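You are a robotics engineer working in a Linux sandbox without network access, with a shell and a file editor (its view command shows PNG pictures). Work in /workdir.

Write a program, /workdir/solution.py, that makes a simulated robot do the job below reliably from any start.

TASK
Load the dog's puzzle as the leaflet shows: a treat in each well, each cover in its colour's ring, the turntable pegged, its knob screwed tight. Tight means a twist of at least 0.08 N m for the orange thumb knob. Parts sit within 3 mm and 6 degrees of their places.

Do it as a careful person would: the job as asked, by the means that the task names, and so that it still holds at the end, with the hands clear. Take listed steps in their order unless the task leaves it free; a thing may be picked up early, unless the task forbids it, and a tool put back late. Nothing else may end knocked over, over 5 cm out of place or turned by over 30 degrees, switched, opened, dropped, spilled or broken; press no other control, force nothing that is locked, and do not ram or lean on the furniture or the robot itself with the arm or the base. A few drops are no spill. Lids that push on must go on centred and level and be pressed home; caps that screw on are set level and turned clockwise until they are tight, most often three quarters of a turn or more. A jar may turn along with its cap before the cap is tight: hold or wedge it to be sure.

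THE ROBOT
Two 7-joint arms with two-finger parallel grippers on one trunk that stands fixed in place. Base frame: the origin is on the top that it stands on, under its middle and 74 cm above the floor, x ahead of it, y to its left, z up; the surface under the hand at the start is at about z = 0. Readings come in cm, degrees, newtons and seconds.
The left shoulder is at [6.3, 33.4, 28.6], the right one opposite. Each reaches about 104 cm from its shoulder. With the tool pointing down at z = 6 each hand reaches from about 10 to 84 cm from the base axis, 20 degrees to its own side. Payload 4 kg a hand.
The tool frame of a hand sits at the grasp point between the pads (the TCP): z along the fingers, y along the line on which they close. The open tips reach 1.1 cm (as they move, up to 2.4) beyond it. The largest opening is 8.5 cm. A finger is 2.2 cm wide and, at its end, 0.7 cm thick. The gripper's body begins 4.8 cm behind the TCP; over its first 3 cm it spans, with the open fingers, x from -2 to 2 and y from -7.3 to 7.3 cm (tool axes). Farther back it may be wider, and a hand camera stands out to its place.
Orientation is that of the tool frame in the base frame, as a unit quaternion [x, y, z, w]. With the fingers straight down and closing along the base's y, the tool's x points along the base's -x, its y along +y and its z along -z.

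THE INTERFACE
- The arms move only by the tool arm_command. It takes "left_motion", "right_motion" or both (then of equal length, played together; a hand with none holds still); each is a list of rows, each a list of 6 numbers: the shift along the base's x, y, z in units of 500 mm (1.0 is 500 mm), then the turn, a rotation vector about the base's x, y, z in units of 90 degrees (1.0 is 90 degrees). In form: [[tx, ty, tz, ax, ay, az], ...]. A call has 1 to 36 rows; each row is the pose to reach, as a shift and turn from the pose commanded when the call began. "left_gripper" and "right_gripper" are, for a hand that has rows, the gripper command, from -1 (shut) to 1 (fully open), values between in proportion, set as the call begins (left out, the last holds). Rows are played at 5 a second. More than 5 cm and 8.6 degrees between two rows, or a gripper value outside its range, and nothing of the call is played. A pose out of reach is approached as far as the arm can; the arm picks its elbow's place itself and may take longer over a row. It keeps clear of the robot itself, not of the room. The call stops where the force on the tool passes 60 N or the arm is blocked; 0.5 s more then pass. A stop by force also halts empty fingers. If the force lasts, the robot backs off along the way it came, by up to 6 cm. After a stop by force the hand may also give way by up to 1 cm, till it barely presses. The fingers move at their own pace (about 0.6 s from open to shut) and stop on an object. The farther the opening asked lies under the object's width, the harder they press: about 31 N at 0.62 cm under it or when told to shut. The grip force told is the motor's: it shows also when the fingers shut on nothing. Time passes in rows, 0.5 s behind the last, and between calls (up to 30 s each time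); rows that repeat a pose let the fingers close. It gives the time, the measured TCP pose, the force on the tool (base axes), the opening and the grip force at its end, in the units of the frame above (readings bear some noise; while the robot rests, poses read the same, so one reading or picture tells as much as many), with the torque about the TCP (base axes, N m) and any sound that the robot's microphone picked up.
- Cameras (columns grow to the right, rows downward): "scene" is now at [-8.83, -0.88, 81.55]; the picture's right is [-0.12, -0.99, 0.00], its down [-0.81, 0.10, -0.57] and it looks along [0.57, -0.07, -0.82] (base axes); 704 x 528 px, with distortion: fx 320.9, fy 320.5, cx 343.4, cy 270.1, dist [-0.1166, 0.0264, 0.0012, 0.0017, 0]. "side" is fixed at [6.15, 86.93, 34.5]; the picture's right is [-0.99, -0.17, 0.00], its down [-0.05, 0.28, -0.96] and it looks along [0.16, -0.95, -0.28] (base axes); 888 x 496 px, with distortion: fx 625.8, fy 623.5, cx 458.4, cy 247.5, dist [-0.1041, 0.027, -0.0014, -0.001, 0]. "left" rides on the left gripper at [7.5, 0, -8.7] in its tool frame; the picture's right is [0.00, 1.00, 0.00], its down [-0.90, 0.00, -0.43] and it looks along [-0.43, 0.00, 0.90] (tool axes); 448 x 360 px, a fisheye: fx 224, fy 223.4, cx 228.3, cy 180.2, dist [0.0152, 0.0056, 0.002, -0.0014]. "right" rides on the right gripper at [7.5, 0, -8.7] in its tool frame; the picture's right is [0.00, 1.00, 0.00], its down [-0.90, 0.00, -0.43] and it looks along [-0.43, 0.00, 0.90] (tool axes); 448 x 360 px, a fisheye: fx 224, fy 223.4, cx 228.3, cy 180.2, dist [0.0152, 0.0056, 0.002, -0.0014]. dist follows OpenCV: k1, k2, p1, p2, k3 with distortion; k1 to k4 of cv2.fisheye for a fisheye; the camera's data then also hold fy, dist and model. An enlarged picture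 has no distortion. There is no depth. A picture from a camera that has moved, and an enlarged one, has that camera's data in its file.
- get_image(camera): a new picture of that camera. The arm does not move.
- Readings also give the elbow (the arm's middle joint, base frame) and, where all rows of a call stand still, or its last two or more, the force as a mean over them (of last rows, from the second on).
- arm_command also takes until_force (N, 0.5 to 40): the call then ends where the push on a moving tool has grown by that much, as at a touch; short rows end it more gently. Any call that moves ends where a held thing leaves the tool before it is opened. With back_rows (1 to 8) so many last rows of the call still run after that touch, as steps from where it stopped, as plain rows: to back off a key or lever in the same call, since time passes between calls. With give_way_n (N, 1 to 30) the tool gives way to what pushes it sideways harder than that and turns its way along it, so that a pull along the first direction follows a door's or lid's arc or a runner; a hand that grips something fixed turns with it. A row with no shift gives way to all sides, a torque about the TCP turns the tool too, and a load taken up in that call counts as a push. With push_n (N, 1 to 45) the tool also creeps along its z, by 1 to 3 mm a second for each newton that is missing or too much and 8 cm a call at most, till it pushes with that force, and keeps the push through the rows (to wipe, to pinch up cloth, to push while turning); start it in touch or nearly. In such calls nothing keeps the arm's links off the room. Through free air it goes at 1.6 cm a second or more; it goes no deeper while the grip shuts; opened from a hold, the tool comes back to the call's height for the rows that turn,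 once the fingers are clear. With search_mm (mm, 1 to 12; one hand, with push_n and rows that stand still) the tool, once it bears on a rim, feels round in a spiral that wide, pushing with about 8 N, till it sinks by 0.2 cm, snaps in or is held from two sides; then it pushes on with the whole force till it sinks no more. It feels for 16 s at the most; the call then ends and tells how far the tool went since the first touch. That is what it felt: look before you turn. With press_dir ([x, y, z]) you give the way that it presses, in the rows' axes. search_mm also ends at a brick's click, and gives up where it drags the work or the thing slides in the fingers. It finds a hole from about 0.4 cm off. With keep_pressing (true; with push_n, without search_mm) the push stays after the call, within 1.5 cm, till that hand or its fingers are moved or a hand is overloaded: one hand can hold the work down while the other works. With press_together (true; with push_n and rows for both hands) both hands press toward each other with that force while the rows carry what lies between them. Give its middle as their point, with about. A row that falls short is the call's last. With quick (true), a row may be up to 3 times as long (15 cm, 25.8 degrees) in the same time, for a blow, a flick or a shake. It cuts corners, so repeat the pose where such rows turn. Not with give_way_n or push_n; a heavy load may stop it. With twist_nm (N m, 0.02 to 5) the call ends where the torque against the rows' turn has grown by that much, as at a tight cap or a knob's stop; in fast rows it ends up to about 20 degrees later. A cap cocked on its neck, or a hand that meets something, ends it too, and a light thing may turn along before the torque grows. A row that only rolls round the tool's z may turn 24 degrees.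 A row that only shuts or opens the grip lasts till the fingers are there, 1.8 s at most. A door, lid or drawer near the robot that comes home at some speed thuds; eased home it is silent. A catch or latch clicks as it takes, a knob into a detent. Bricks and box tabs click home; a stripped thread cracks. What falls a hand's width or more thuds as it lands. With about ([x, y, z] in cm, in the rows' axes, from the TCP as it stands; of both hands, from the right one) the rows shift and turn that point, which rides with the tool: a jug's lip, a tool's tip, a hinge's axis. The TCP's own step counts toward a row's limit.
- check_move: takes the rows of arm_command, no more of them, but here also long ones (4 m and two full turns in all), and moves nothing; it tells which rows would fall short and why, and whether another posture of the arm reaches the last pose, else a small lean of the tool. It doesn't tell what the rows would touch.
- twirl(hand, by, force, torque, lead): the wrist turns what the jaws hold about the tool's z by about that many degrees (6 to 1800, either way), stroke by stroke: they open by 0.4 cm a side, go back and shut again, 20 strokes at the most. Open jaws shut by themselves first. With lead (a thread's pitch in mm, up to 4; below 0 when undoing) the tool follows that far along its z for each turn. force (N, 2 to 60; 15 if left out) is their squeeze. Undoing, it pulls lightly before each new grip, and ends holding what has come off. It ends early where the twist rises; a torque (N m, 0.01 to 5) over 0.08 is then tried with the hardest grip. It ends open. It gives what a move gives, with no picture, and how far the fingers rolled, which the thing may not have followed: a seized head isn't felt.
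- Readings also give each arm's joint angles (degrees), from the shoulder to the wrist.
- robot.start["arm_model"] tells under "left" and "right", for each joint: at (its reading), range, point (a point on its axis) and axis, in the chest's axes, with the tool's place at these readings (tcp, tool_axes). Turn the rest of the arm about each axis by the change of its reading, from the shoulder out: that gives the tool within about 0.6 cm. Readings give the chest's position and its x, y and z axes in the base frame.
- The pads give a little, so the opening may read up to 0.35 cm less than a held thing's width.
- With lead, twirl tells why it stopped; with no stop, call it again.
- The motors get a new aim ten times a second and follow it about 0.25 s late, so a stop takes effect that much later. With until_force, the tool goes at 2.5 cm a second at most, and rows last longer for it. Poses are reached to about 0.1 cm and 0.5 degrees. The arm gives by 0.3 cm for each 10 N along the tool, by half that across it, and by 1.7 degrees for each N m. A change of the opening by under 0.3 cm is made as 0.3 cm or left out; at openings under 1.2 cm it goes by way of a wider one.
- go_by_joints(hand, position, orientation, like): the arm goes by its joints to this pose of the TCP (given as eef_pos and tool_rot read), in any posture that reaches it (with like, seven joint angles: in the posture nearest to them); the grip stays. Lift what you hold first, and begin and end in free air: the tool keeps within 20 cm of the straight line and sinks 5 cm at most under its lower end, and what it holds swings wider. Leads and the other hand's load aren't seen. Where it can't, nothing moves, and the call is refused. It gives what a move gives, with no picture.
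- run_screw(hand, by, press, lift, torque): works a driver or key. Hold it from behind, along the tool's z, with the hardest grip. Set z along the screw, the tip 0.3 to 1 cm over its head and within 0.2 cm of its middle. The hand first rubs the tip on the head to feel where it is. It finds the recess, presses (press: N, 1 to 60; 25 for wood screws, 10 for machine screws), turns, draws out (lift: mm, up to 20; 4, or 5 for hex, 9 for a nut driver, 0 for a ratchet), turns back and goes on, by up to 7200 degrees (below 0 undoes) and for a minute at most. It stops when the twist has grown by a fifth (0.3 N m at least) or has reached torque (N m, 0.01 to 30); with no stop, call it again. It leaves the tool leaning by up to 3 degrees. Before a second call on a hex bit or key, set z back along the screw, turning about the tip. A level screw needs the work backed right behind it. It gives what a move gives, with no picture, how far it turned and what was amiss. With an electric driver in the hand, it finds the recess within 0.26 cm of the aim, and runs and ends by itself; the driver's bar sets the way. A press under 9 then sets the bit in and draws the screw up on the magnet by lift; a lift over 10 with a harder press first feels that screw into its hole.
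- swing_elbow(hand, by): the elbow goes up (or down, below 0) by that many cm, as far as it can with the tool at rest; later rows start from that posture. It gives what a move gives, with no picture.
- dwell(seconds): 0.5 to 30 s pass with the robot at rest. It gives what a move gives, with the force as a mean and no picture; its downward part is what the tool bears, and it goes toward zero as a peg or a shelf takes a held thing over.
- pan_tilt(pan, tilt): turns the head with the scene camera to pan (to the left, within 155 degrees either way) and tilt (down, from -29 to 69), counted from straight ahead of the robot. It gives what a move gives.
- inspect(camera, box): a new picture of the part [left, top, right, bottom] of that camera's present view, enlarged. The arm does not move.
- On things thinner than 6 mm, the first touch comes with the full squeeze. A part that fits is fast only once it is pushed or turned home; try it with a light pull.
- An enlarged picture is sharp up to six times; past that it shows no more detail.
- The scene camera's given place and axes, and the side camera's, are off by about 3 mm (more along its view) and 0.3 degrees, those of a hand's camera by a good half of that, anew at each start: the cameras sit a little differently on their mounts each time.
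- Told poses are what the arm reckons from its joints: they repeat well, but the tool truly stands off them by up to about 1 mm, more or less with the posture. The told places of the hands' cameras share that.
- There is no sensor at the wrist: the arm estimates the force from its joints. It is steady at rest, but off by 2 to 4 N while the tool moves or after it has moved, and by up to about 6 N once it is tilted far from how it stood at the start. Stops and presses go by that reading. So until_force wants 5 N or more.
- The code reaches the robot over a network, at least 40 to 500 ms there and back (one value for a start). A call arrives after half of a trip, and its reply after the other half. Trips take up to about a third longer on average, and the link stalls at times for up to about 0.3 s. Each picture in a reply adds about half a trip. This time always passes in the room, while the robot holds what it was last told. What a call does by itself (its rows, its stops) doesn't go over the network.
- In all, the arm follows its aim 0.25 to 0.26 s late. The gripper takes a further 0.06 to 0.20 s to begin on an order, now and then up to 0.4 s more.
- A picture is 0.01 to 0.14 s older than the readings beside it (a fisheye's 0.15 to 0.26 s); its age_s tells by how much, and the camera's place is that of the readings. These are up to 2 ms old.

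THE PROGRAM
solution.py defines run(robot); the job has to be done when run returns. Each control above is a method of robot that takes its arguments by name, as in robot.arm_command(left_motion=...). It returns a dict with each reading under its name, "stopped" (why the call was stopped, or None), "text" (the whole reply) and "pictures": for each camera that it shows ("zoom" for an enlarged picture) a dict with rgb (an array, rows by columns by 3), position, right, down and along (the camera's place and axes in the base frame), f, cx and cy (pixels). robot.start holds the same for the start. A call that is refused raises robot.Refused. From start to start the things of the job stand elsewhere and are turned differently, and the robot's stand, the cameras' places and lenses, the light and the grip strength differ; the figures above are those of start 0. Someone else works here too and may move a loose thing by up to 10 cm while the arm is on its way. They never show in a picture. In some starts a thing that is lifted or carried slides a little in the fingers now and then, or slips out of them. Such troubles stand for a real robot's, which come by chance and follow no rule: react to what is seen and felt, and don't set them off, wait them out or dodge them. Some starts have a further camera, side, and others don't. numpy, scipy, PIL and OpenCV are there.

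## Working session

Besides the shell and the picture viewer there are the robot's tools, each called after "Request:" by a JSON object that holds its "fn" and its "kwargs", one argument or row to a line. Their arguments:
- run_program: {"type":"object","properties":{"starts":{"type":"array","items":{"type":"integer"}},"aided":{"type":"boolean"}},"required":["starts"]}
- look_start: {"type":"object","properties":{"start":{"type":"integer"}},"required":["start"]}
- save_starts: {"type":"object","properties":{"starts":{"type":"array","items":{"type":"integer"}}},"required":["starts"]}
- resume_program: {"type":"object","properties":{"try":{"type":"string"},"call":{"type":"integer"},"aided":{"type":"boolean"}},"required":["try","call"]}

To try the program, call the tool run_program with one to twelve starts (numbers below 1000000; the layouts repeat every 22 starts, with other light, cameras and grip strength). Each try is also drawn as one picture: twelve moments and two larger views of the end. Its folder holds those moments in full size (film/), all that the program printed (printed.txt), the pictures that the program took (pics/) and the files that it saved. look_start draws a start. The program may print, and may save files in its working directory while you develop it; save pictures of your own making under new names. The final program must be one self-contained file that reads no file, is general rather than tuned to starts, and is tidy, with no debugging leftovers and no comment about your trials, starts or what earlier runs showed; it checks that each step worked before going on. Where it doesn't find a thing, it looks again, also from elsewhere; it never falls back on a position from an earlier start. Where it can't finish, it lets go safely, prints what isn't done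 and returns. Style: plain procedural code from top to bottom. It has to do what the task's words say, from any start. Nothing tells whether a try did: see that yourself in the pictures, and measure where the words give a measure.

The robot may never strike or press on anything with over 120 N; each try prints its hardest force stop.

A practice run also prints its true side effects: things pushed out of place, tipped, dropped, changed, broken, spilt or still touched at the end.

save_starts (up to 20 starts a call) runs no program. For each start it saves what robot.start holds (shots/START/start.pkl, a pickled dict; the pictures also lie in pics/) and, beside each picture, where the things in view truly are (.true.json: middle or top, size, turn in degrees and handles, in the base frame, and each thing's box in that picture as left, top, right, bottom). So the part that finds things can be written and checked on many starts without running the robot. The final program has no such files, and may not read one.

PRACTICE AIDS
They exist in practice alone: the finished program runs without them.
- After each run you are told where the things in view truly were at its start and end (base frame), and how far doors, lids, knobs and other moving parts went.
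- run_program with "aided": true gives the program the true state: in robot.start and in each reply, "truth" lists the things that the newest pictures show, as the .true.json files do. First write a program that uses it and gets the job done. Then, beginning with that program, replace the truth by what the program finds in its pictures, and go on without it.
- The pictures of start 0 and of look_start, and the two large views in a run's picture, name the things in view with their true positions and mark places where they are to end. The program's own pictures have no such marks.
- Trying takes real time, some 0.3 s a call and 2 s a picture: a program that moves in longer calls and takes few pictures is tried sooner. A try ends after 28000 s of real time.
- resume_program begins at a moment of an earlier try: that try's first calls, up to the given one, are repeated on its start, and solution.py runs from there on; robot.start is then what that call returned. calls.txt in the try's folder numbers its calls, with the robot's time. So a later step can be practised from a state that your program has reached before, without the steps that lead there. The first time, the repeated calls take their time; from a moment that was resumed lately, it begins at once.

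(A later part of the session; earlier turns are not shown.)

View /tmp/m0.png

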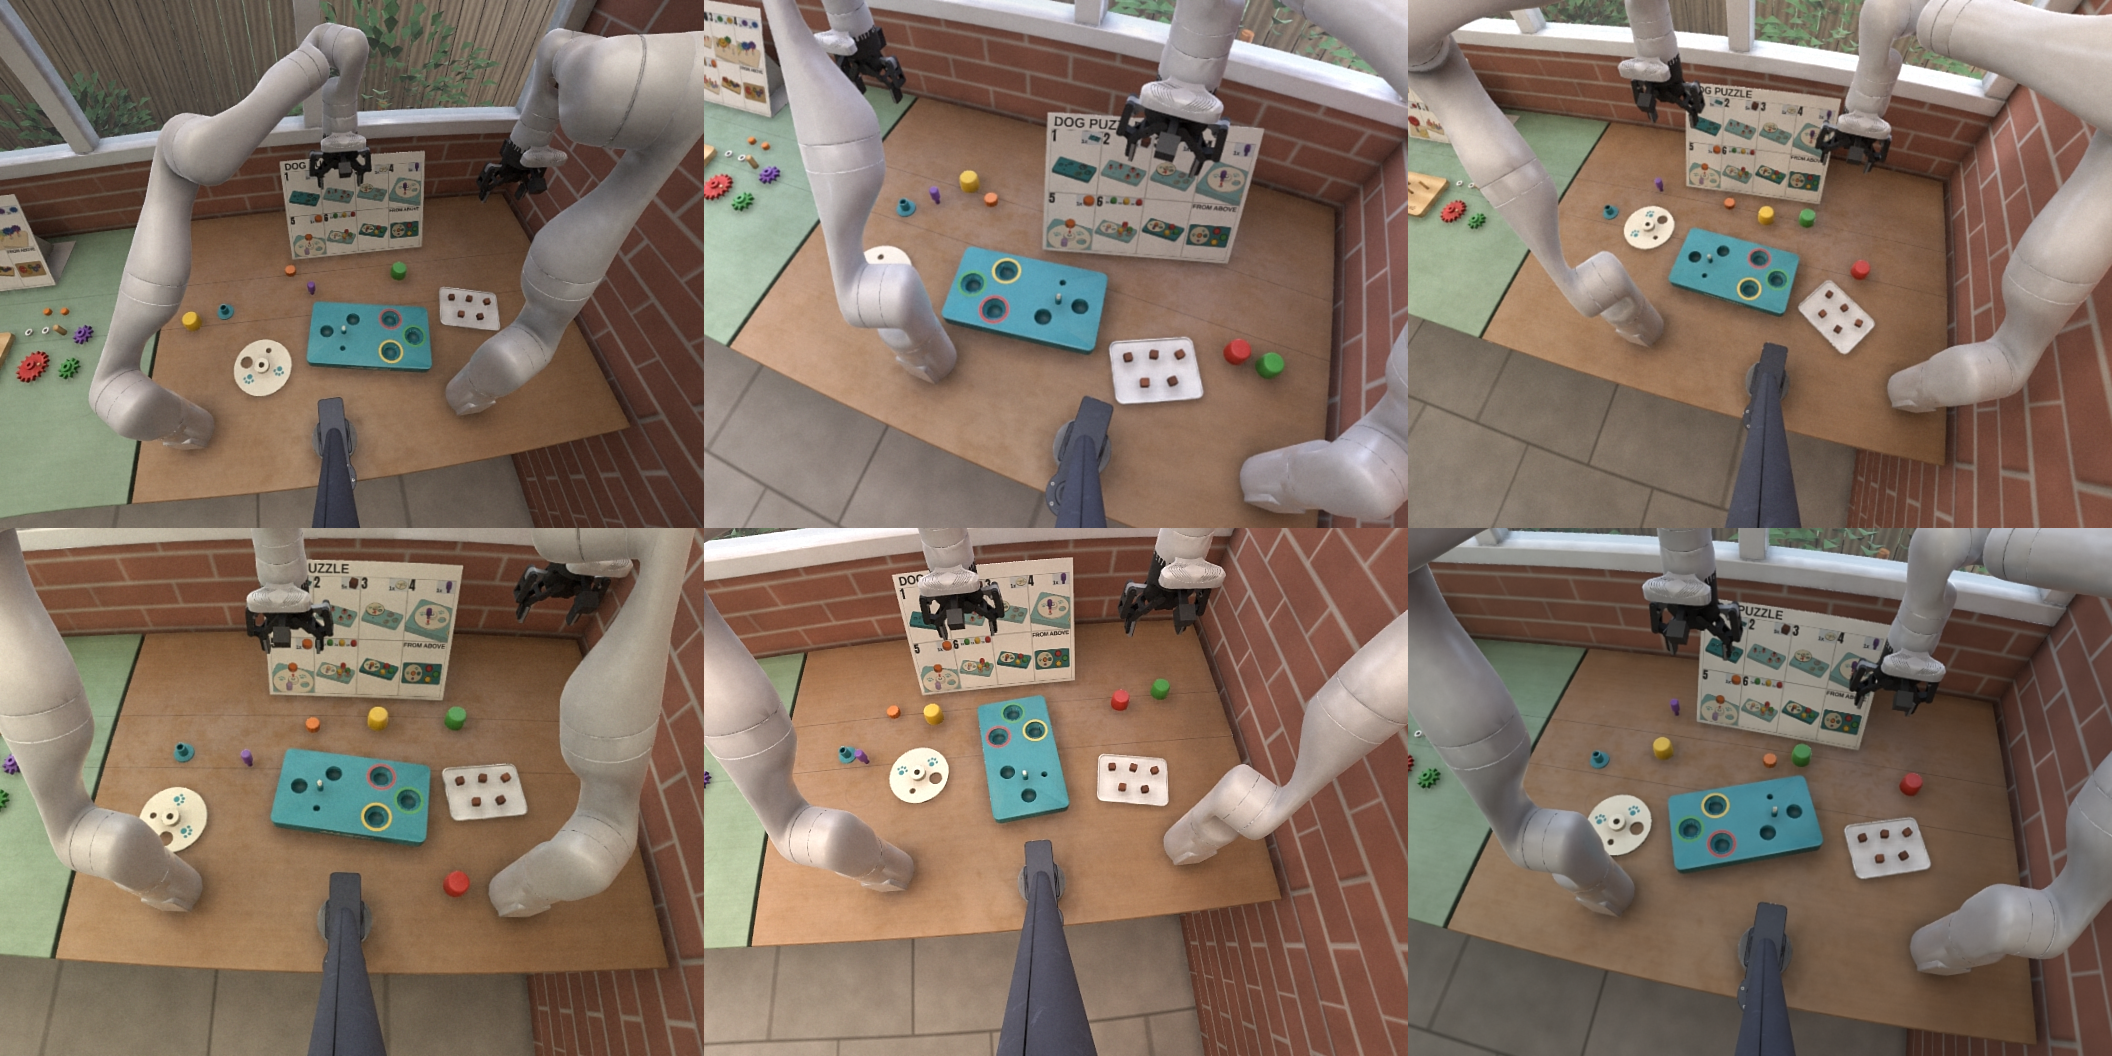

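View /tmp/m1.png

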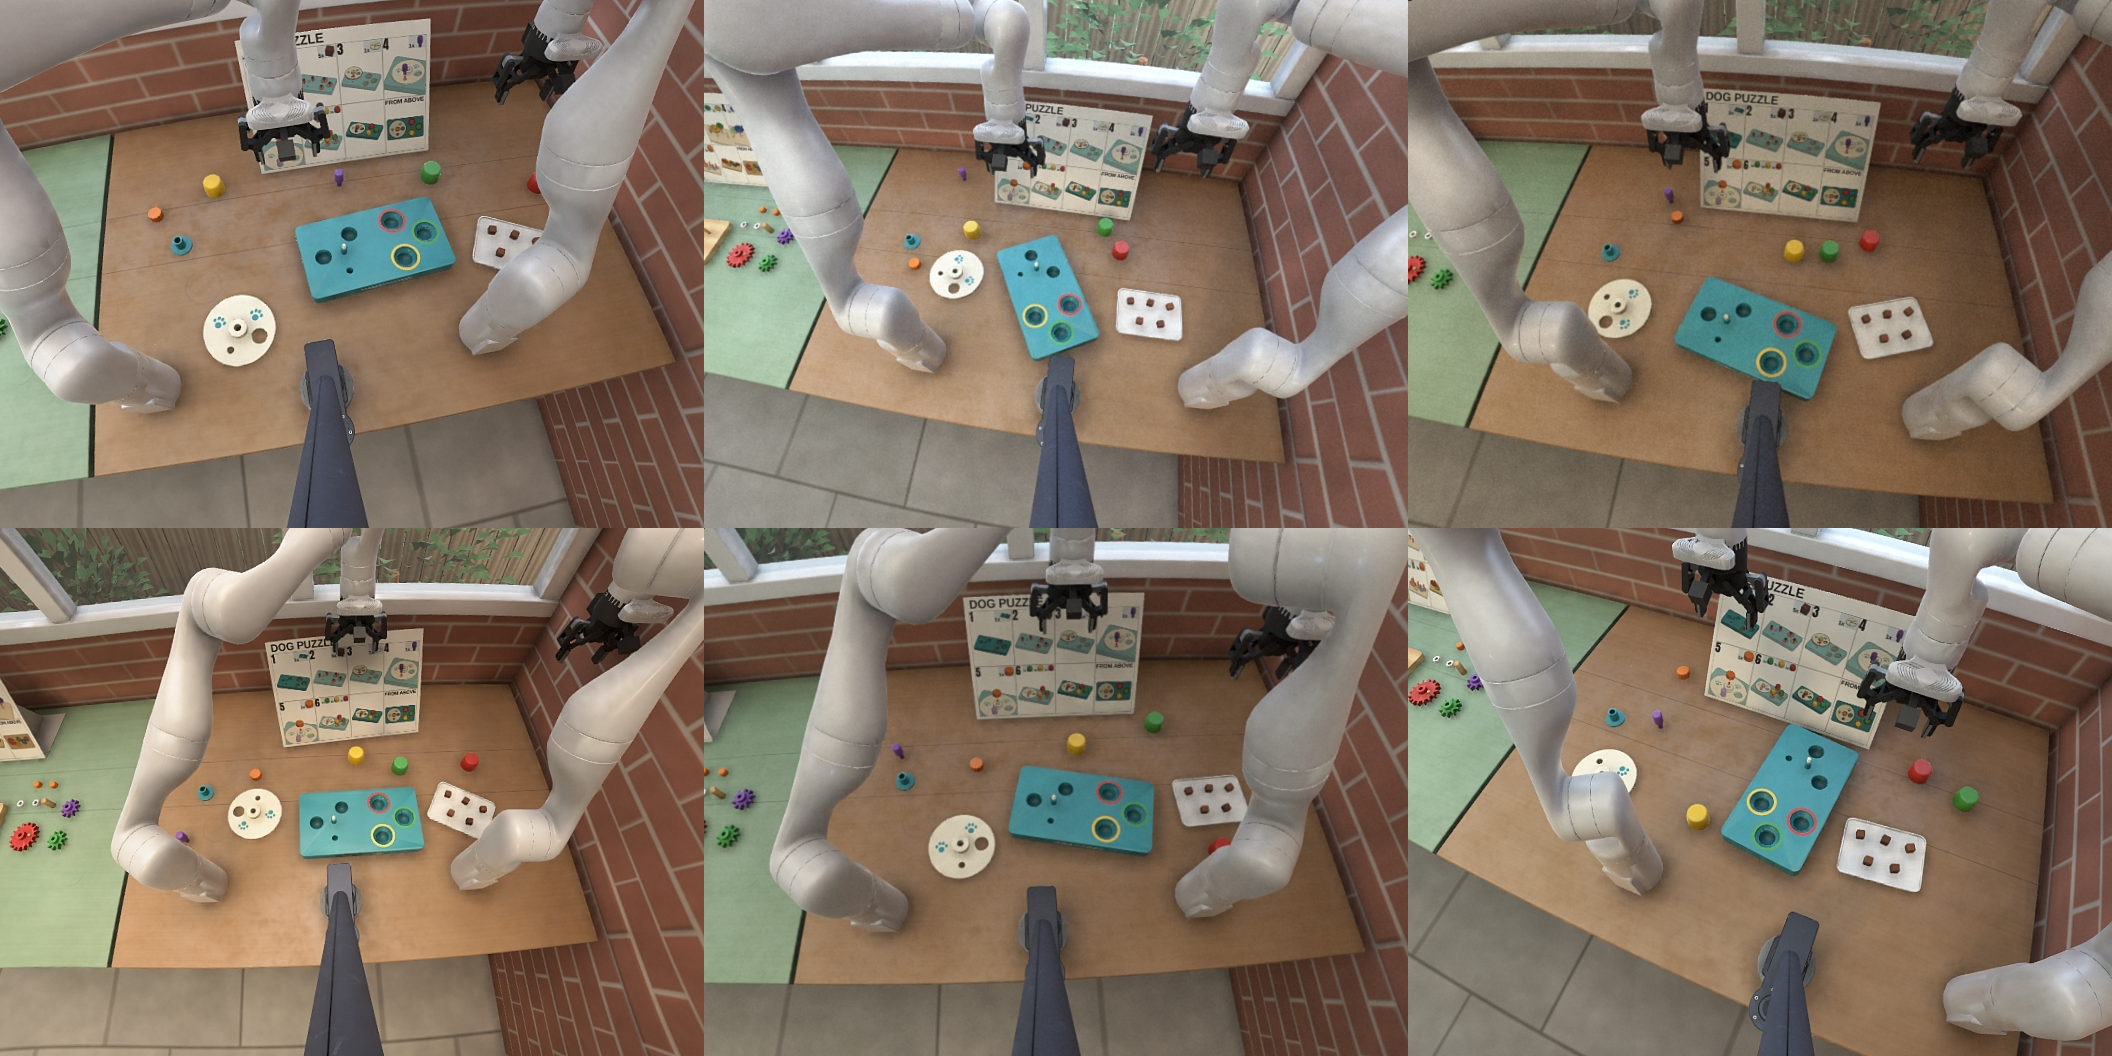

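View /tmp/m2.png

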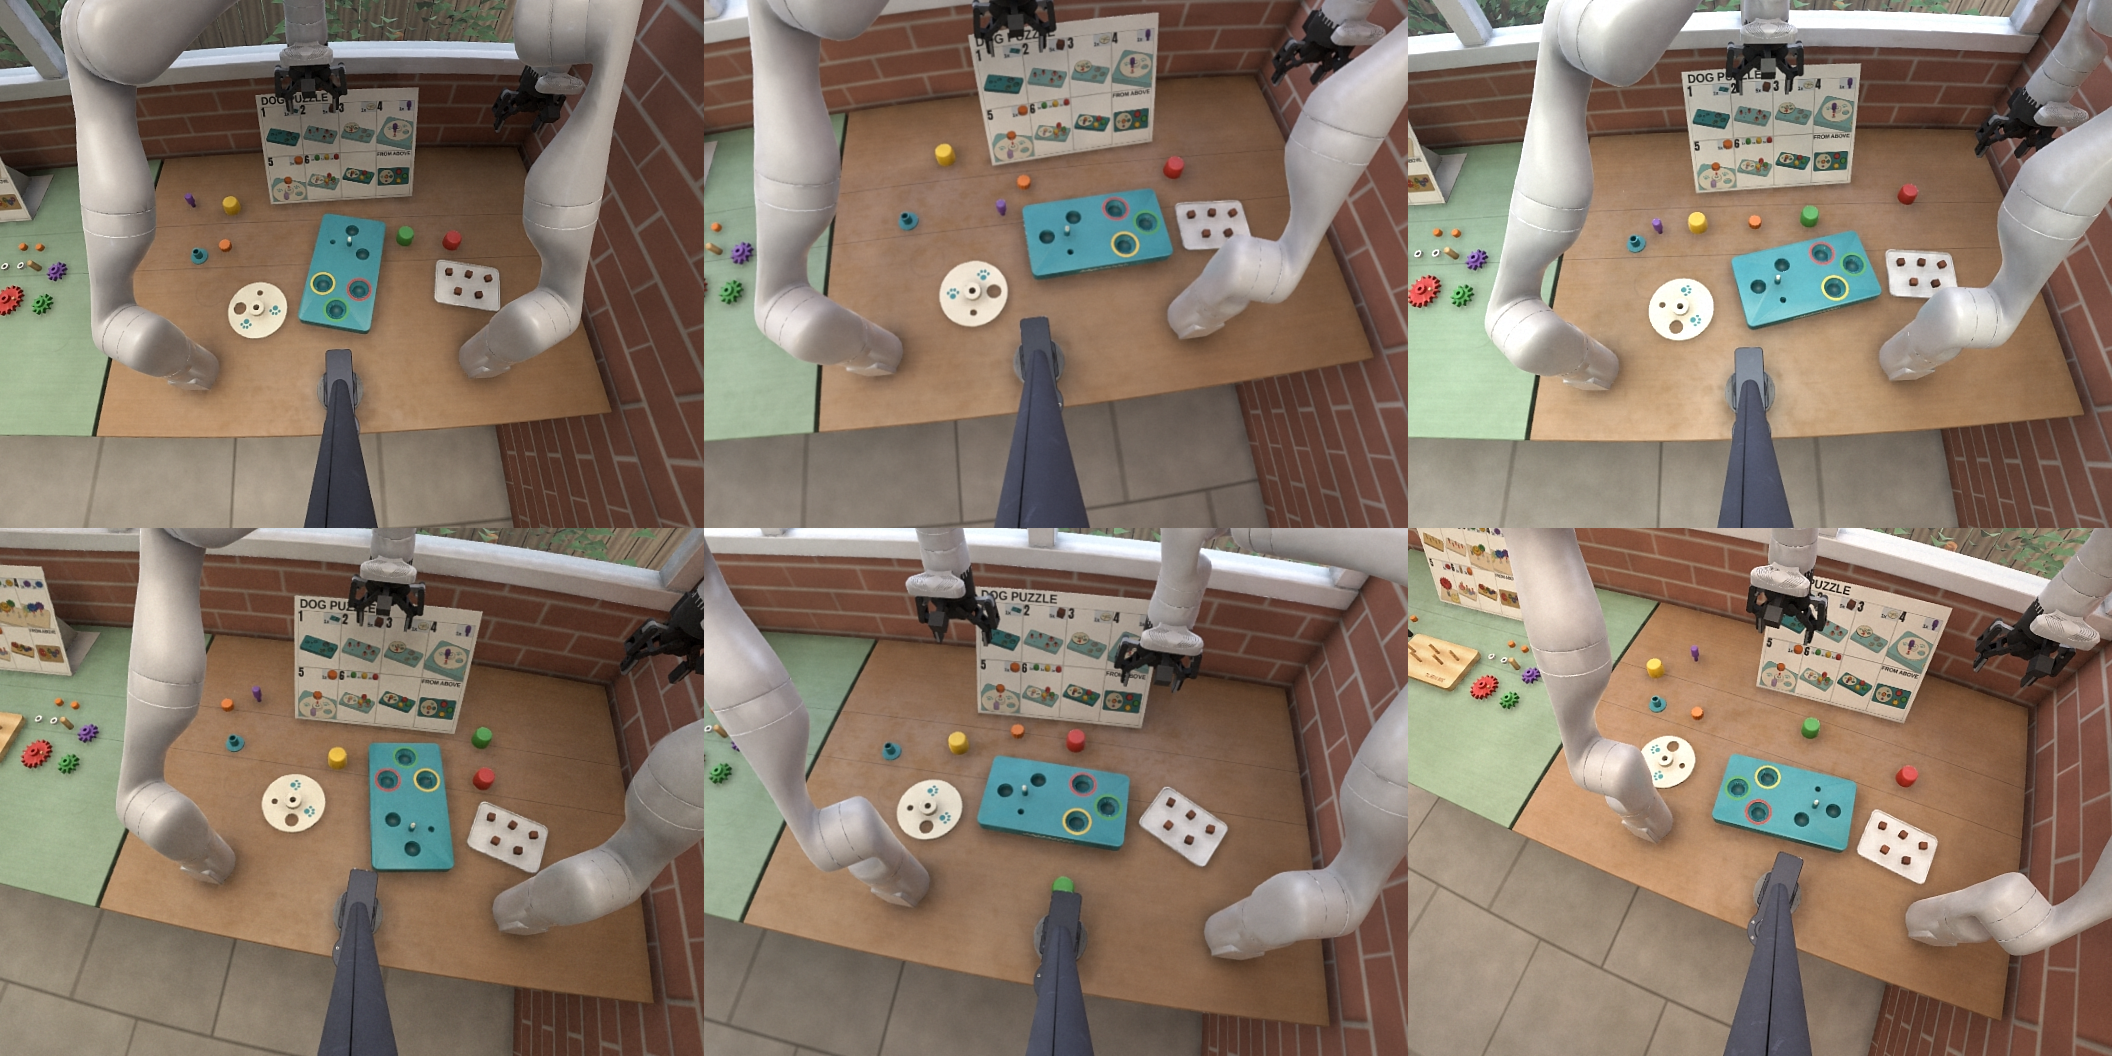

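View /tmp/m3.png

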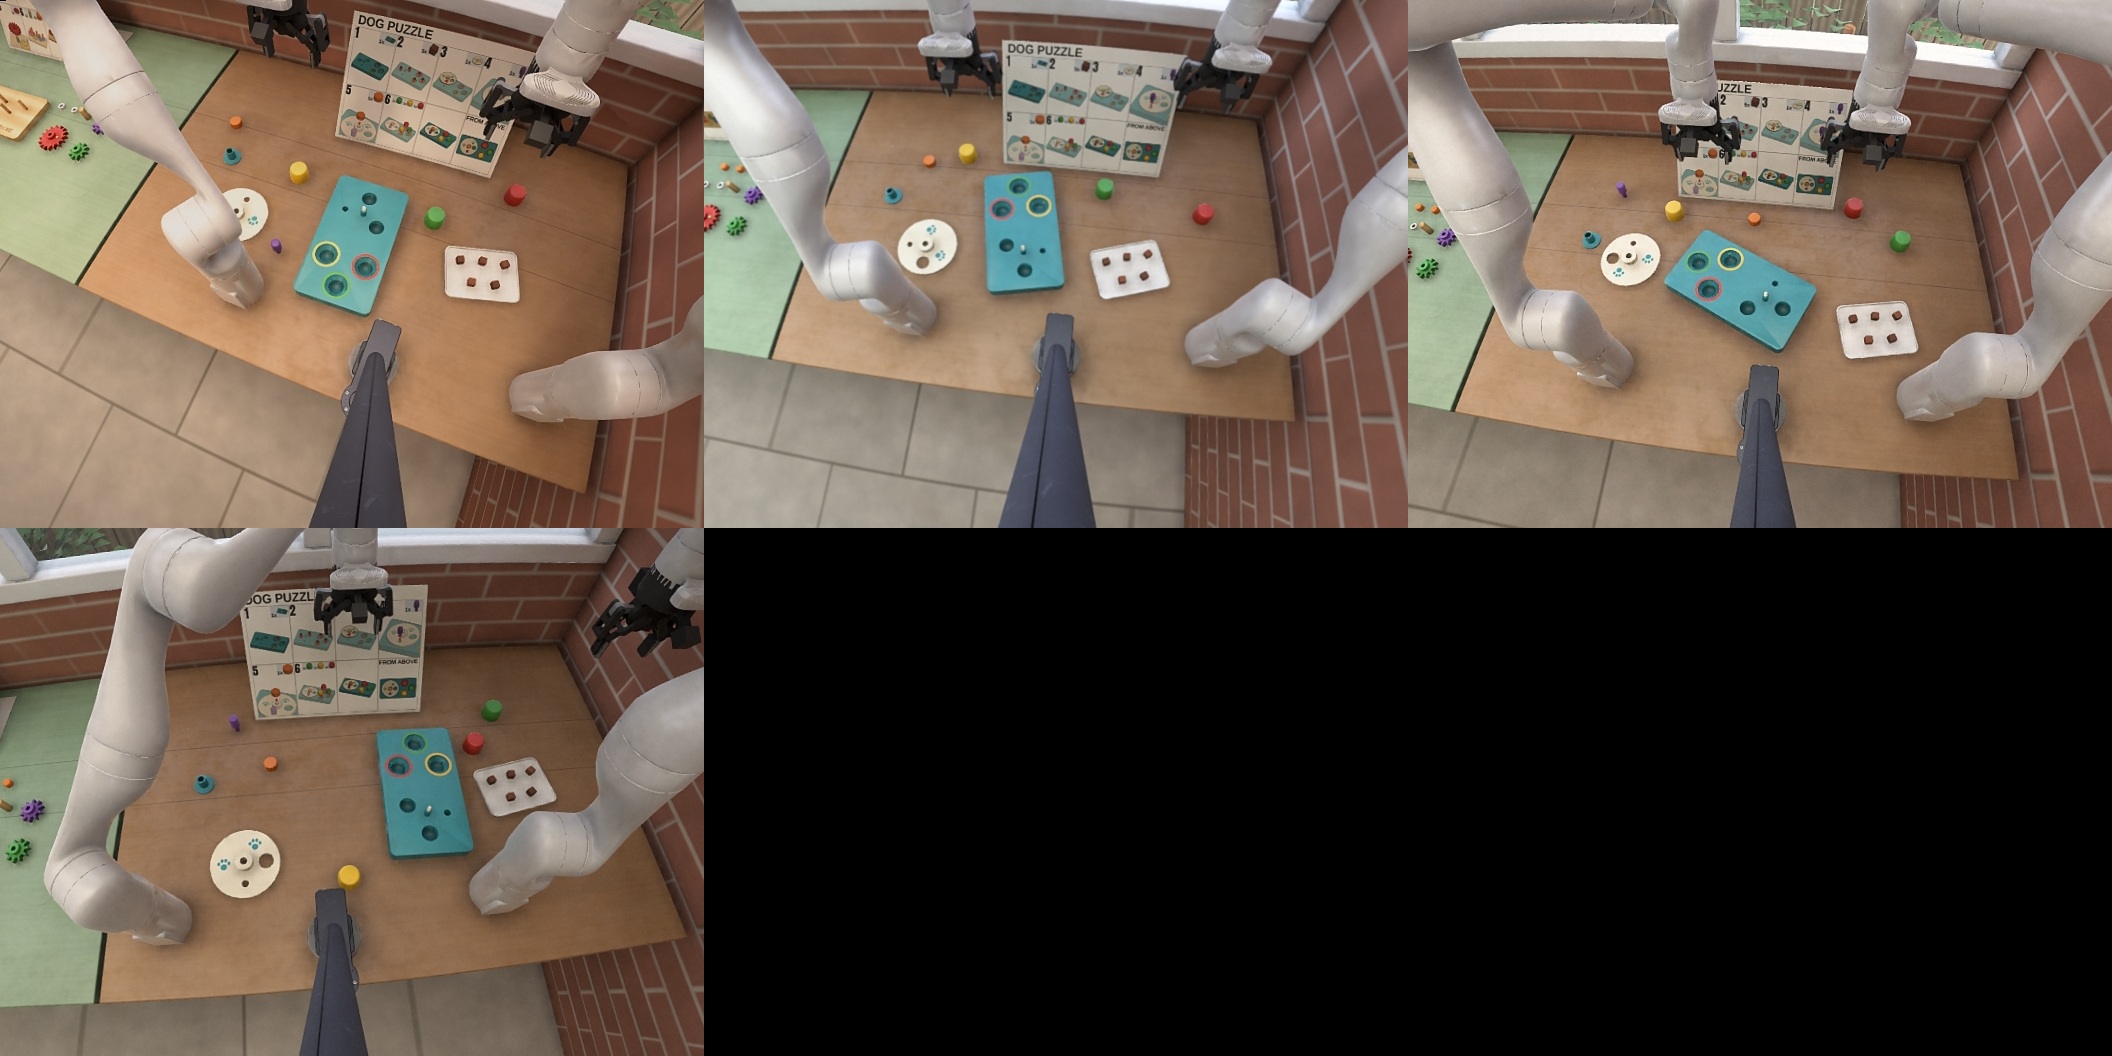

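```bash
cd /workdir; cat > solution.py <<'E'
import numpy as np, cv2
def run(robot):
    def z(name, cam, box):
        r = robot.inspect(camera=cam, box=box)
        p = r['pictures']['zoom']
        print(name, {k:(v if k!='rgb' else v.shape) for k,v in p.items()})
        cv2.imwrite(name+'.png', p['rgb'][:,:,::-1])
    z('leaf','scene',[290,35,480,180])
    z('leafa','scene',[295,40,390,112])
    z('leafb','scene',[385,45,480,117])
    z('leafc','scene',[295,105,390,177])
    z('leafd','scene',[380,108,475,180])
    z('board','scene',[240,165,400,300])
    z('tt','scene',[170,200,280,290])
    print(robot.start['truth'])
E
```

```text
(no output)
```

Request:
{"fn": "run_program", "kwargs": {
  "starts": [19],
  "aided": true
}}

```text
start 19: the program ran to its end; ended at 3 s after 7 calls; force stops 0; side effects: none; picture: runs/003_start19/film.png
truly, at the start (base frame, cm): puzzle board middle [29.7, 11.4, 3.2], turned 12.0 degrees; dog treat middle [23.6, -9.5, 1.3], turned -64.0 degrees; dog treat middle [25.4, -14.4, 1.3], turned -84.0 degrees; dog treat middle [26.7, -19.5, 1.3], turned -52.0 degrees; dog treat middle [19.4, -13.5, 1.3], turned -77.0 degrees; dog treat middle [20.9, -18.7, 1.3], turned -58.0 degrees; red puzzle cover middle [39.3, -33.7, 1.9], turned 84.0 degrees; yellow puzzle cover middle [51.4, 29.5, 1.9], turned -39.0 degrees; green puzzle cover middle [43.7, -8.1, 1.9], turned 162.0 degrees; puzzle turntable middle [23.3, 34.5, 1.0], turned 180.0 degrees; locking peg middle [19.2, 49.1, 2.6], turned -178.0 degrees; orange thumb knob middle [48.5, 40.0, 0.9], turned 38.0 degrees; leaflet middle [59.7, -1.5, 13.3], turned -90.0 degrees; peg stand middle [37.0, 47.5, 1.5], turned -90.0 degrees; treat tray middle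 [22.7, -15.3, 0.4], turned -72.0 degrees
truly, at the end (base frame, cm): puzzle board middle [29.7, 11.4, 3.2], turned 12.0 degrees; dog treat middle [23.6, -9.5, 1.3], turned -64.0 degrees; dog treat middle [25.4, -14.4, 1.3], turned -84.0 degrees; dog treat middle [26.7, -19.5, 1.3], turned -52.0 degrees; dog treat middle [19.4, -13.5, 1.3], turned -77.0 degrees; dog treat middle [20.9, -18.7, 1.3], turned -58.0 degrees; red puzzle cover middle [39.3, -33.7, 1.9], turned 84.0 degrees; yellow puzzle cover middle [51.4, 29.5, 1.9], turned -39.0 degrees; green puzzle cover middle [43.7, -8.1, 1.9], turned 162.0 degrees; puzzle turntable middle [23.3, 34.5, 1.0], turned 180.0 degrees; locking peg middle [19.2, 49.1, 2.6], turned -178.0 degrees; orange thumb knob middle [48.5, 40.0, 0.9], turned 38.0 degrees; leaflet middle [59.7, -1.5, 13.3], turned -90.0 degrees; peg stand middle [37.0, 47.5, 1.5], turned -90.0 degrees; treat tray middle [22.7, -15.3, 0.4], turned -72.0 degrees
 {'position': array([-10.44,   0.63,  80.  ]), 'right': array([ 0.1127, -0.9936,  0.    ]), 'down': array([-0.9261, -0.105 , -0.3624]), 'along': array([ 0.36  ,  0.0408, -0.932 ]), 'f': 1373.2, 'cx': 444.2, 'cy': 409.7, 'age_s': 0.036, 'rgb': (525, 704, 3)}
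tt {'position': array([-10.44,   0.63,  80.  ]), 'right': array([ 0.1127, -0.9936,  0.    ]), 'down': array([-0.9261, -0.105 , -0.3624]), 'along': array([ 0.36  ,  0.0408, -0.932 ]), 'f': 2031.5, 'cx': 1037.3, 'cy': 409.7, 'age_s': 0.038, 'rgb': (525, 704, 3)}
[{'name': 'puzzle board', 'centre': [29.7, 11.4, 3.2], 'size': [31.6, 17.6, 6.4], 'yaw': 12.0, 'tilt': 0, 'foot_top_z': [0.0, 6.5]}, {'name': 'dog treat', 'centre': [23.6, -9.5, 1.3], 'size': [1.7, 1.7, 1.7], 'yaw': -64.0, 'tilt': 0, 'foot_top_z': [0.4, 2.1]}, {'name': 'dog treat', 'centre': [25.4, -14.4, 1.3], 'size': [1.7, 1.7, 1.7], 'yaw': -84.0, 'tilt': 0, 'foot_top_z': [0.4, 2.1]}, {'name': 'dog treat', 'centre': [26.7, -19.5, 1.3], 'size': [1.7, 1.7, 1.7], 'yaw': -52.0, 'tilt': 0, 'foot_top_z': [0.4, 2.1]}, {'name': 'dog treat', 'centre': [19.4, -13.5, 1.3], 'size': [1.7, 1.7, 1.7], 'yaw': -77.0, 'tilt': 0, 'foot_top_z': [0.4, 2.1]}, {'name': 'dog treat', 'centre': [20.9, -18.7, 1.3], 'size': [1.7, 1.7, 1.7], 'yaw': -58.0, 'tilt': 0, 'foot_top_z': [0.4, 2.1]}, {'name': 'red puzzle cover', 'centre': [39.3, -33.7, 1.9], 'size': [4.7, 4.7, 3.7], 'yaw': 84.0, 'tilt': 0, 'foot_top_z': [0.0, 3.7]}, {'name': 'yellow puzzle cover', 'centre': [51.4, 29.5, 1.9], 'size': [4.7, 4.7, 3.7], 'yaw': -39.0, 'tilt': 0, 'foot_top_z': [0.0, 3.7]}, {'name': 'green puzzle cover', 'centre': [43.7, -8.1, 1.9], 'size': [4.7, 4.7, 3.7], 'yaw': 162.0, 'tilt': 0, 'foot_top_z': [0.0, 3.7]}, {'name': 'puzzle turntable', 'centre': [23.3, 34.5, 1.0], 'size': [14.9, 14.9, 2.0], 'yaw': 180.0, 'tilt': 0, 'foot_top_z': [0.0, 2.1]}, {'name': 'locking peg', 'centre': [19.2, 49.1, 2.6], 'size': [2.2, 2.2, 5.2], 'yaw': -178.0, 'tilt': 0, 'foot_top_z': [0.0, 5.2]}, {'name': 'orange thumb knob', 'centre': [48.5, 40.0, 0.9], 'size': [3.2, 3.2, 1.8], 'yaw':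 38.0, 'tilt': 0, 'foot_top_z': [0.0, 1.8]}, {'name': 'leaflet', 'centre': [59.7, -1.5, 13.3], 'size': [42.0, 19.3, 26.5], 'yaw': -90.0, 'tilt': 0, 'foot_top_z': [0.0, 26.5]}, {'name': 'peg stand', 'centre': [37.0, 47.5, 1.5], 'size': [4.8, 4.8, 3.0], 'yaw': -90.0, 'tilt': 0, 'foot_top_z': [0.0, 3.0]}, {'name': 'treat tray', 'centre': [22.7, -15.3, 0.4], 'size': [17.0, 12.5, 0.8], 'yaw': -72.0, 'tilt': 0, 'foot_top_z': [0.0, 0.8]}]
```

```bash
cd /workdir; ls -R runs/003_start19; cat runs/003_start19/calls.txt; cd runs/003_start19; python3 -c "
import cv2,numpy as np,glob
f=lambda n: cv2.resize(cv2.imread(glob.glob('**/'+n+'.png',recursive=True)[0]),(704,528))
cv2.imwrite('/tmp/a.png',np.vstack([np.hstack([f('leafa'),f('leafb')]),np.hstack([f('leafc'),f('leafd')])]))
cv2.imwrite('/tmp/b.png',np.hstack([f('board'),f('tt')]))
"
```

```text
runs/003_start19:
board.png
calls.txt
film
film.png
leaf.png
leafa.png
leafb.png
leafc.png
leafd.png
pics
printed.txt
solution.py
tt.png

runs/003_start19/film:
00_0s.png
01_0s.png
02_0s.png
03_0s.png
04_0s.png
05_0s.png
06_3s.png
07_3s.png
08_3s.png
09_3s.png
10_3s.png
11_3s.png

runs/003_start19/pics:
000_left.json
000_left.png
000_right.json
000_right.png
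000_scene.json
000_scene.png
000_side.json
000_side.png
001_zoom.json
001_zoom.png
002_zoom.json
002_zoom.png
003_zoom.json
003_zoom.png
004_zoom.json
004_zoom.png
005_zoom.json
005_zoom.png
006_zoom.json
006_zoom.png
007_zoom.json
007_zoom.png
1 0.2 s inspect
2 0.6 s inspect
3 1.0 s inspect
4 1.3 s inspect
5 1.7 s inspect
6 2.1 s inspect
7 2.4 s inspect
```

View /tmp/a.png

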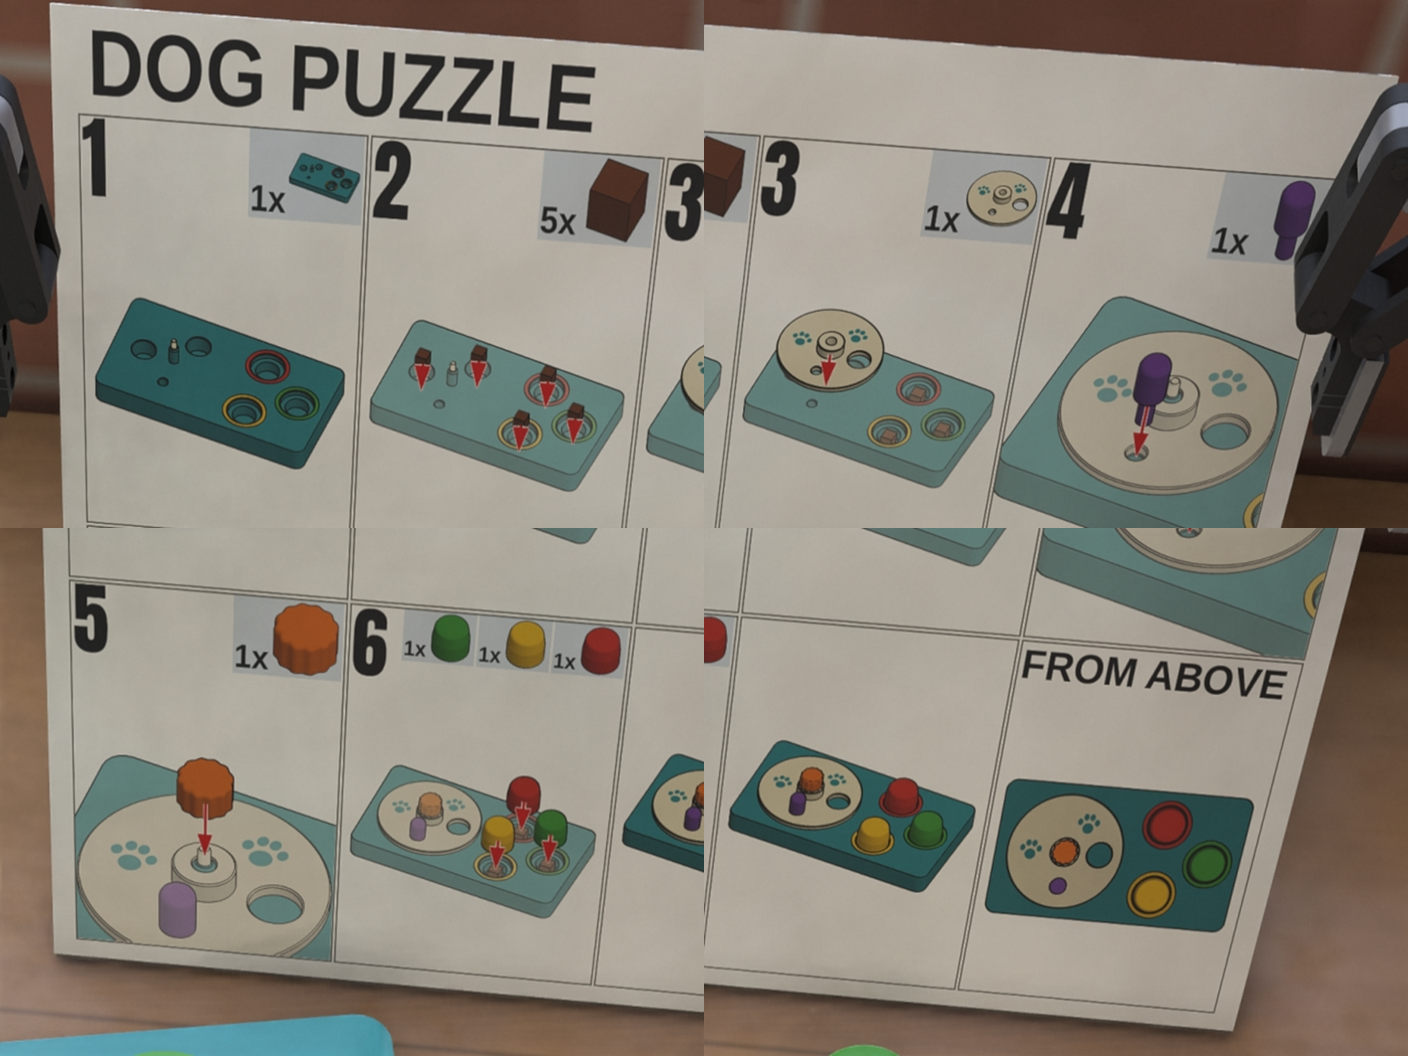

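View /tmp/b.png

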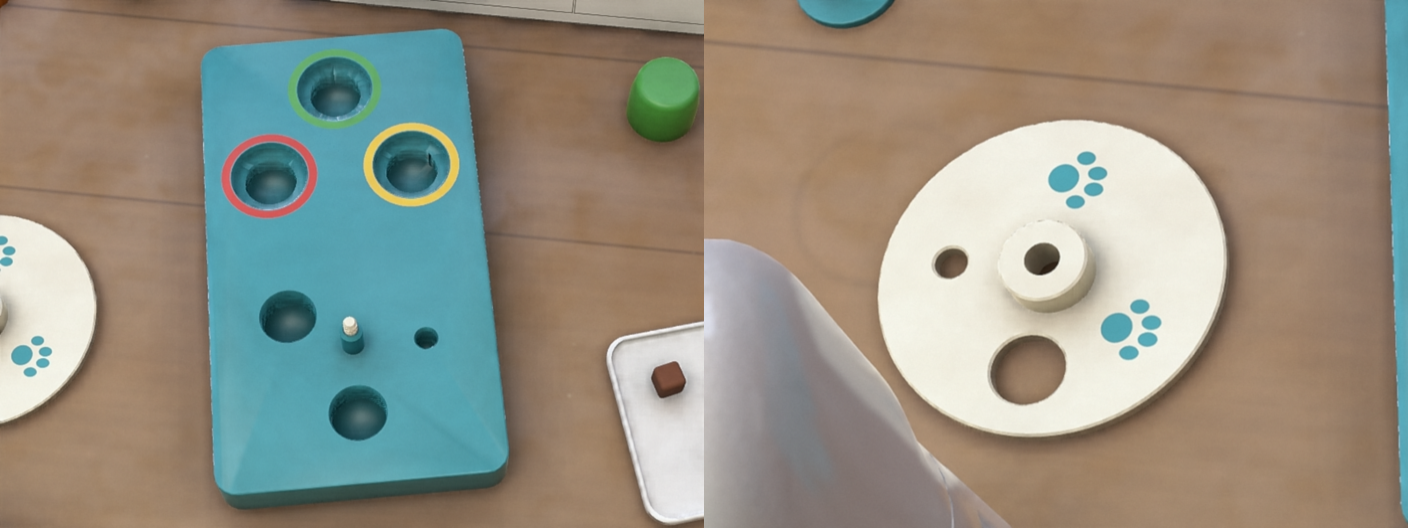

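```bash
cd /workdir; mkdir -p dev; cat > dev/explib.py <<'E'
import numpy as np, cv2, pickle, time
from scipy.spatial.transform import Rotation as Rot
S={}
def upd(r):
    for k,v in r.items():
        if k not in('pictures',): S[k]=v
    return r
def down(yaw, tilt=0):
    return Rot.from_euler('z',yaw,degrees=True)*Rot.from_euler('y',tilt,degrees=True)*Rot.from_quat([0,1,0,0])
def pose(h): return np.array(S[h+'_eef_pos']), Rot.from_quat(S[h+'_tool_rot'])
def rows(h,p,R,step=4.0,ang=8.0):
    p0,R0=pose(h); d=np.array(p)-p0; rv=(R*R0.inv()).as_rotvec(degrees=True)
    n=max(1,int(np.ceil(max(np.linalg.norm(d)/step,np.linalg.norm(rv)/ang))))
    return [list(np.r_[d/50,rv/90]*(i+1)/n) for i in range(n)]
def move(robot,h,p,R,g=None,step=4.0,**kw):
    a={h+'_motion':rows(h,p,R,step)}
    if g is not None: a[h+'_gripper']=g
    r=upd(robot.arm_command(**a,**kw))
    print('move',h,np.round(p,2),'->',r[h+'_eef_pos'],r['stopped'],'el',r[h+'_elbow'],r[h+'_joint angles'],'F',r[h+'_wrist_force'],'w',r[h+'_gripper_width'],list(r.get('pictures',{})))
    return r
PICS={}
def keep(name,p,h=None):
    p=dict(p)
    if h: p['tcp']=S[h+'_eef_pos']; p['quat']=S[h+'_tool_rot']
    PICS[name]=p; cv2.imwrite(name+'.png',p['rgb'][:,:,::-1]); pickle.dump(PICS,open('pics.pkl','wb'))
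def fish(cam,P):
    d=np.atleast_2d(P)-cam['position']; x,y,z=d@cam['right'],d@cam['down'],d@cam['along']
    r=np.hypot(x,y); t=np.arctan2(r,z); k=cam['dist']; td=t*(1+k[0]*t**2+k[1]*t**4+k[2]*t**6+k[3]*t**8)
    return np.c_[cam['cx']+cam['f']*td*x/r,cam['cy']+cam['fy']*td*y/r]
def zoom(robot,h,name,P,half):
    cam=robot.get_image(camera=h)['pictures'][h]; keep(name+'_w',cam,h)
    u,v=fish(cam,np.array(P,float))[0]
    r=robot.inspect(camera=h,box=[int(u-half),int(v-half*.8),int(u+half),int(v+half*.8)])
    p=r['pictures']['zoom']; keep(name,p,h)
    print(name,u,v,{k:(v if k!='rgb' else v.shape) for k,v in p.items()})
E
cat dev/explib.py > solution.py; cat >> solution.py <<'E'
def run(robot):
    upd(robot.start)
    T={t['name']:t for t in robot.start['truth']}
    b=np.array(T['puzzle board']['centre']); a=np.radians(T['puzzle board']['yaw']); ex=np.array([np.cos(a),np.sin(a),0])
    h='left'
    r=move(robot,h,[b[0]-2,b[1],22],down(0)); print(r['text']); print(list(r))
    zoom(robot,h,'b0',b,130)
    c=b-7*ex
    move(robot,h,[c[0],c[1],13],down(0))
    zoom(robot,h,'b1',c,110)
    zoom(robot,h,'b1p',c+[0,0,1],40)
    move(robot,h,[c[0],c[1],13],down(-90))
    zoom(robot,h,'b2',c,110)
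    zoom(robot,h,'b2p',c+[0,0,1],40)
    c=b+8*ex
    move(robot,h,[c[0],c[1],13],down(-90))
    zoom(robot,h,'b3',c,110)
    move(robot,h,[c[0],c[1],13],down(0))
    zoom(robot,h,'b4',c,110)
    for n,half in [('puzzle turntable',110),('orange thumb knob',38),('yellow puzzle cover',50),('peg stand',50),('locking peg',50)]:
        c=np.array(T[n]['centre'])
        p=pose(h)[0]
        move(robot,h,[p[0],p[1],16],pose(h)[1])
        yaw=0 if c[0]>30 else 90
        move(robot,h,[c[0],c[1],16],down(yaw))
        move(robot,h,[c[0],c[1],10],down(yaw))
        zoom(robot,h,n.split()[-1],c,half)
E
```

```text
(no output)
```

Request:
{"fn": "run_program", "kwargs": {
  "starts": [19],
  "aided": true
}}

```text
start 19: the program ran to its end; ended at 46 s after 44 calls; force stops 0; side effects: none; picture: runs/004_start19/film.png
truly, at the start (base frame, cm): puzzle board middle [29.7, 11.4, 3.2], turned 12.0 degrees; dog treat middle [23.6, -9.5, 1.3], turned -64.0 degrees; dog treat middle [25.4, -14.4, 1.3], turned -84.0 degrees; dog treat middle [26.7, -19.5, 1.3], turned -52.0 degrees; dog treat middle [19.4, -13.5, 1.3], turned -77.0 degrees; dog treat middle [20.9, -18.7, 1.3], turned -58.0 degrees; red puzzle cover middle [39.3, -33.7, 1.9], turned 84.0 degrees; yellow puzzle cover middle [51.4, 29.5, 1.9], turned -39.0 degrees; green puzzle cover middle [43.7, -8.1, 1.9], turned 162.0 degrees; puzzle turntable middle [23.3, 34.5, 1.0], turned 180.0 degrees; locking peg middle [19.2, 49.1, 2.6], turned -178.0 degrees; orange thumb knob middle [48.5, 40.0, 0.9], turned 38.0 degrees; leaflet middle [59.7, -1.5, 13.3], turned -90.0 degrees; peg stand middle [37.0, 47.5, 1.5], turned -90.0 degrees; treat tray middle [22.7, -15.3, 0.4], turned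 -72.0 degrees
truly, at the end (base frame, cm): puzzle board middle [29.7, 11.4, 3.2], turned 12.0 degrees; dog treat middle [23.6, -9.5, 1.3], turned -64.0 degrees; dog treat middle [25.4, -14.4, 1.3], turned -84.0 degrees; dog treat middle [26.7, -19.5, 1.3], turned -52.0 degrees; dog treat middle [19.4, -13.5, 1.3], turned -77.0 degrees; dog treat middle [20.9, -18.7, 1.3], turned -58.0 degrees; red puzzle cover middle [39.3, -33.7, 1.9], turned 84.0 degrees; yellow puzzle cover middle [51.4, 29.5, 1.9], turned -39.0 degrees; green puzzle cover middle [43.7, -8.1, 1.9], turned 162.0 degrees; puzzle turntable middle [23.3, 34.5, 1.0], turned 180.0 degrees; locking peg middle [19.2, 49.1, 2.6], turned -178.0 degrees; orange thumb knob middle [48.5, 40.0, 0.9], turned 38.0 degrees; peg stand middle [37.0, 47.5, 1.5], turned -90.0 degrees; leaflet middle [59.7, -1.5, 13.3], turned -90.0 degrees; treat tray middle [22.7, -15.3, 0.4], turned -72.0 degrees; green cog middle [24.0, 91.0, 1.1], turned -44.0 degrees
y([5.0e-04, 1.0e+00, 1.8e-03]), 'down': array([ 0.9013, -0.0012,  0.4332]), 'along': array([ 0.4332,  0.0015, -0.9013]), 'f': 1294.0, 'cx': 225.6, 'cy': 287.7, 'age_s': 0.185, 'rgb': (448, 448, 3)}
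move left [48.45 40.09 16.  ] -> [48.39, 40.1, 16.04] None el [25.9, 61.61, 52.18] [-53.2, 56.7, -84.6, 101.2, 58.1, 79.3, 136.7] F [-0.4, -1.4, 0.7] w 8.53 []
move left [51.4 29.5 16. ] -> [51.48, 29.43, 16.0] None el [33.39, 54.42, 52.29] [-36.2, 56.5, -80.8, 95.7, 57.1, 79.4, 126.4] F [0.6, -0.1, 1.5] w 8.53 []
move left [51.4 29.5 10. ] -> [51.37, 29.5, 9.92] None el [35.1, 55.0, 49.58] [-35.5, 60.9, -75.9, 99.9, 62.2, 72.8, 123.5] F [-2.5, -1.0, 2.4] w 8.53 []
cover 230.2178355355859 175.47341471962028 {'position': array([43.88, 29.41, 18.7 ]), 'right': array([-0.0022,  1.    , -0.0056]), 'down': array([0.9035, 0.0044, 0.4286]), 'along': array([ 0.4286, -0.0041, -0.9035]), 'f': 974.5, 'cx': 216.0, 'cy': 247.7, 'age_s': 0.189, 'rgb': (448, 448, 3)}
move left [51.37 29.5  16.  ] -> [51.36, 29.51, 16.13] None el [33.11, 54.71, 52.4] [-37.0, 56.5, -81.1, 95.9, 56.6, 79.1, 126.8] F [-1.2, -1.1, 1.4] w 8.53 []
move left [37.  47.5 16. ] -> [37.04, 47.45, 15.93] None el [12.91, 66.61, 53.02] [-76.3, 55.4, -93.6, 116.9, 57.6, 77.9, 141.9] F [0.3, -3.8, 2.1] w 8.53 []
move left [37.  47.5 10. ] -> [37.04, 47.45, 9.95] None el [15.2, 67.91, 50.22] [-73.4, 60.0, -85.9, 121.3, 65.5, 72.0, 137.3] F [-2.0, -1.7, 3.4] w 8.53 []
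stand 229.87056420074813 172.55072204984134 {'position': array([29.56, 47.33, 18.71]), 'right': array([2.0e-04, 1.0e+00, 2.3e-03]), 'down': array([ 0.9037, -0.0013,  0.4283]), 'along': array([ 0.4283,  0.002 , -0.9037]), 'f': 972.1, 'cx': 220.5, 'cy': 261.2, 'age_s': 0.205, 'rgb': (448, 448, 3)}
move left [37.04 47.45 16.  ] -> [37.05, 47.55, 16.07] None el [12.9, 66.51, 53.11] [-76.3, 55.3, -93.5, 116.5, 57.2, 78.1, 142.4] F [-0.6, -3.9, 0.2] w 8.53 []
move left [19.2 49.1 16. ] -> [19.12, 49.12, 15.96] None el [-7.29, 52.19, 63.61] [-121.6, 34.5, -99.5, 137.4, 41.9, 57.1, 84.4] F [-1.5, -0.1, 1.9] w 8.53 []
move left [19.2 49.1 10. ] -> [19.19, 49.07, 10.0] None el [-2.41, 55.99, 62.9] [-107.5, 36.3, -80.0, 143.5, 55.4, 44.7, 74.0] F [0.5, -1.1, 1.4] w 8.53 []
peg 228.3128725327904 180.18113081519482 {'position': array([19.15, 41.52, 18.76]), 'right': array([-1.    ,  0.0012, -0.0027]), 'down': array([0.    , 0.9048, 0.4257]), 'along': array([ 0.0031,  0.4257, -0.9048]), 'f': 978.2, 'cx': 225.2, 'cy': 224.6, 'age_s': 0.209, 'rgb': (448, 448, 3)}
```

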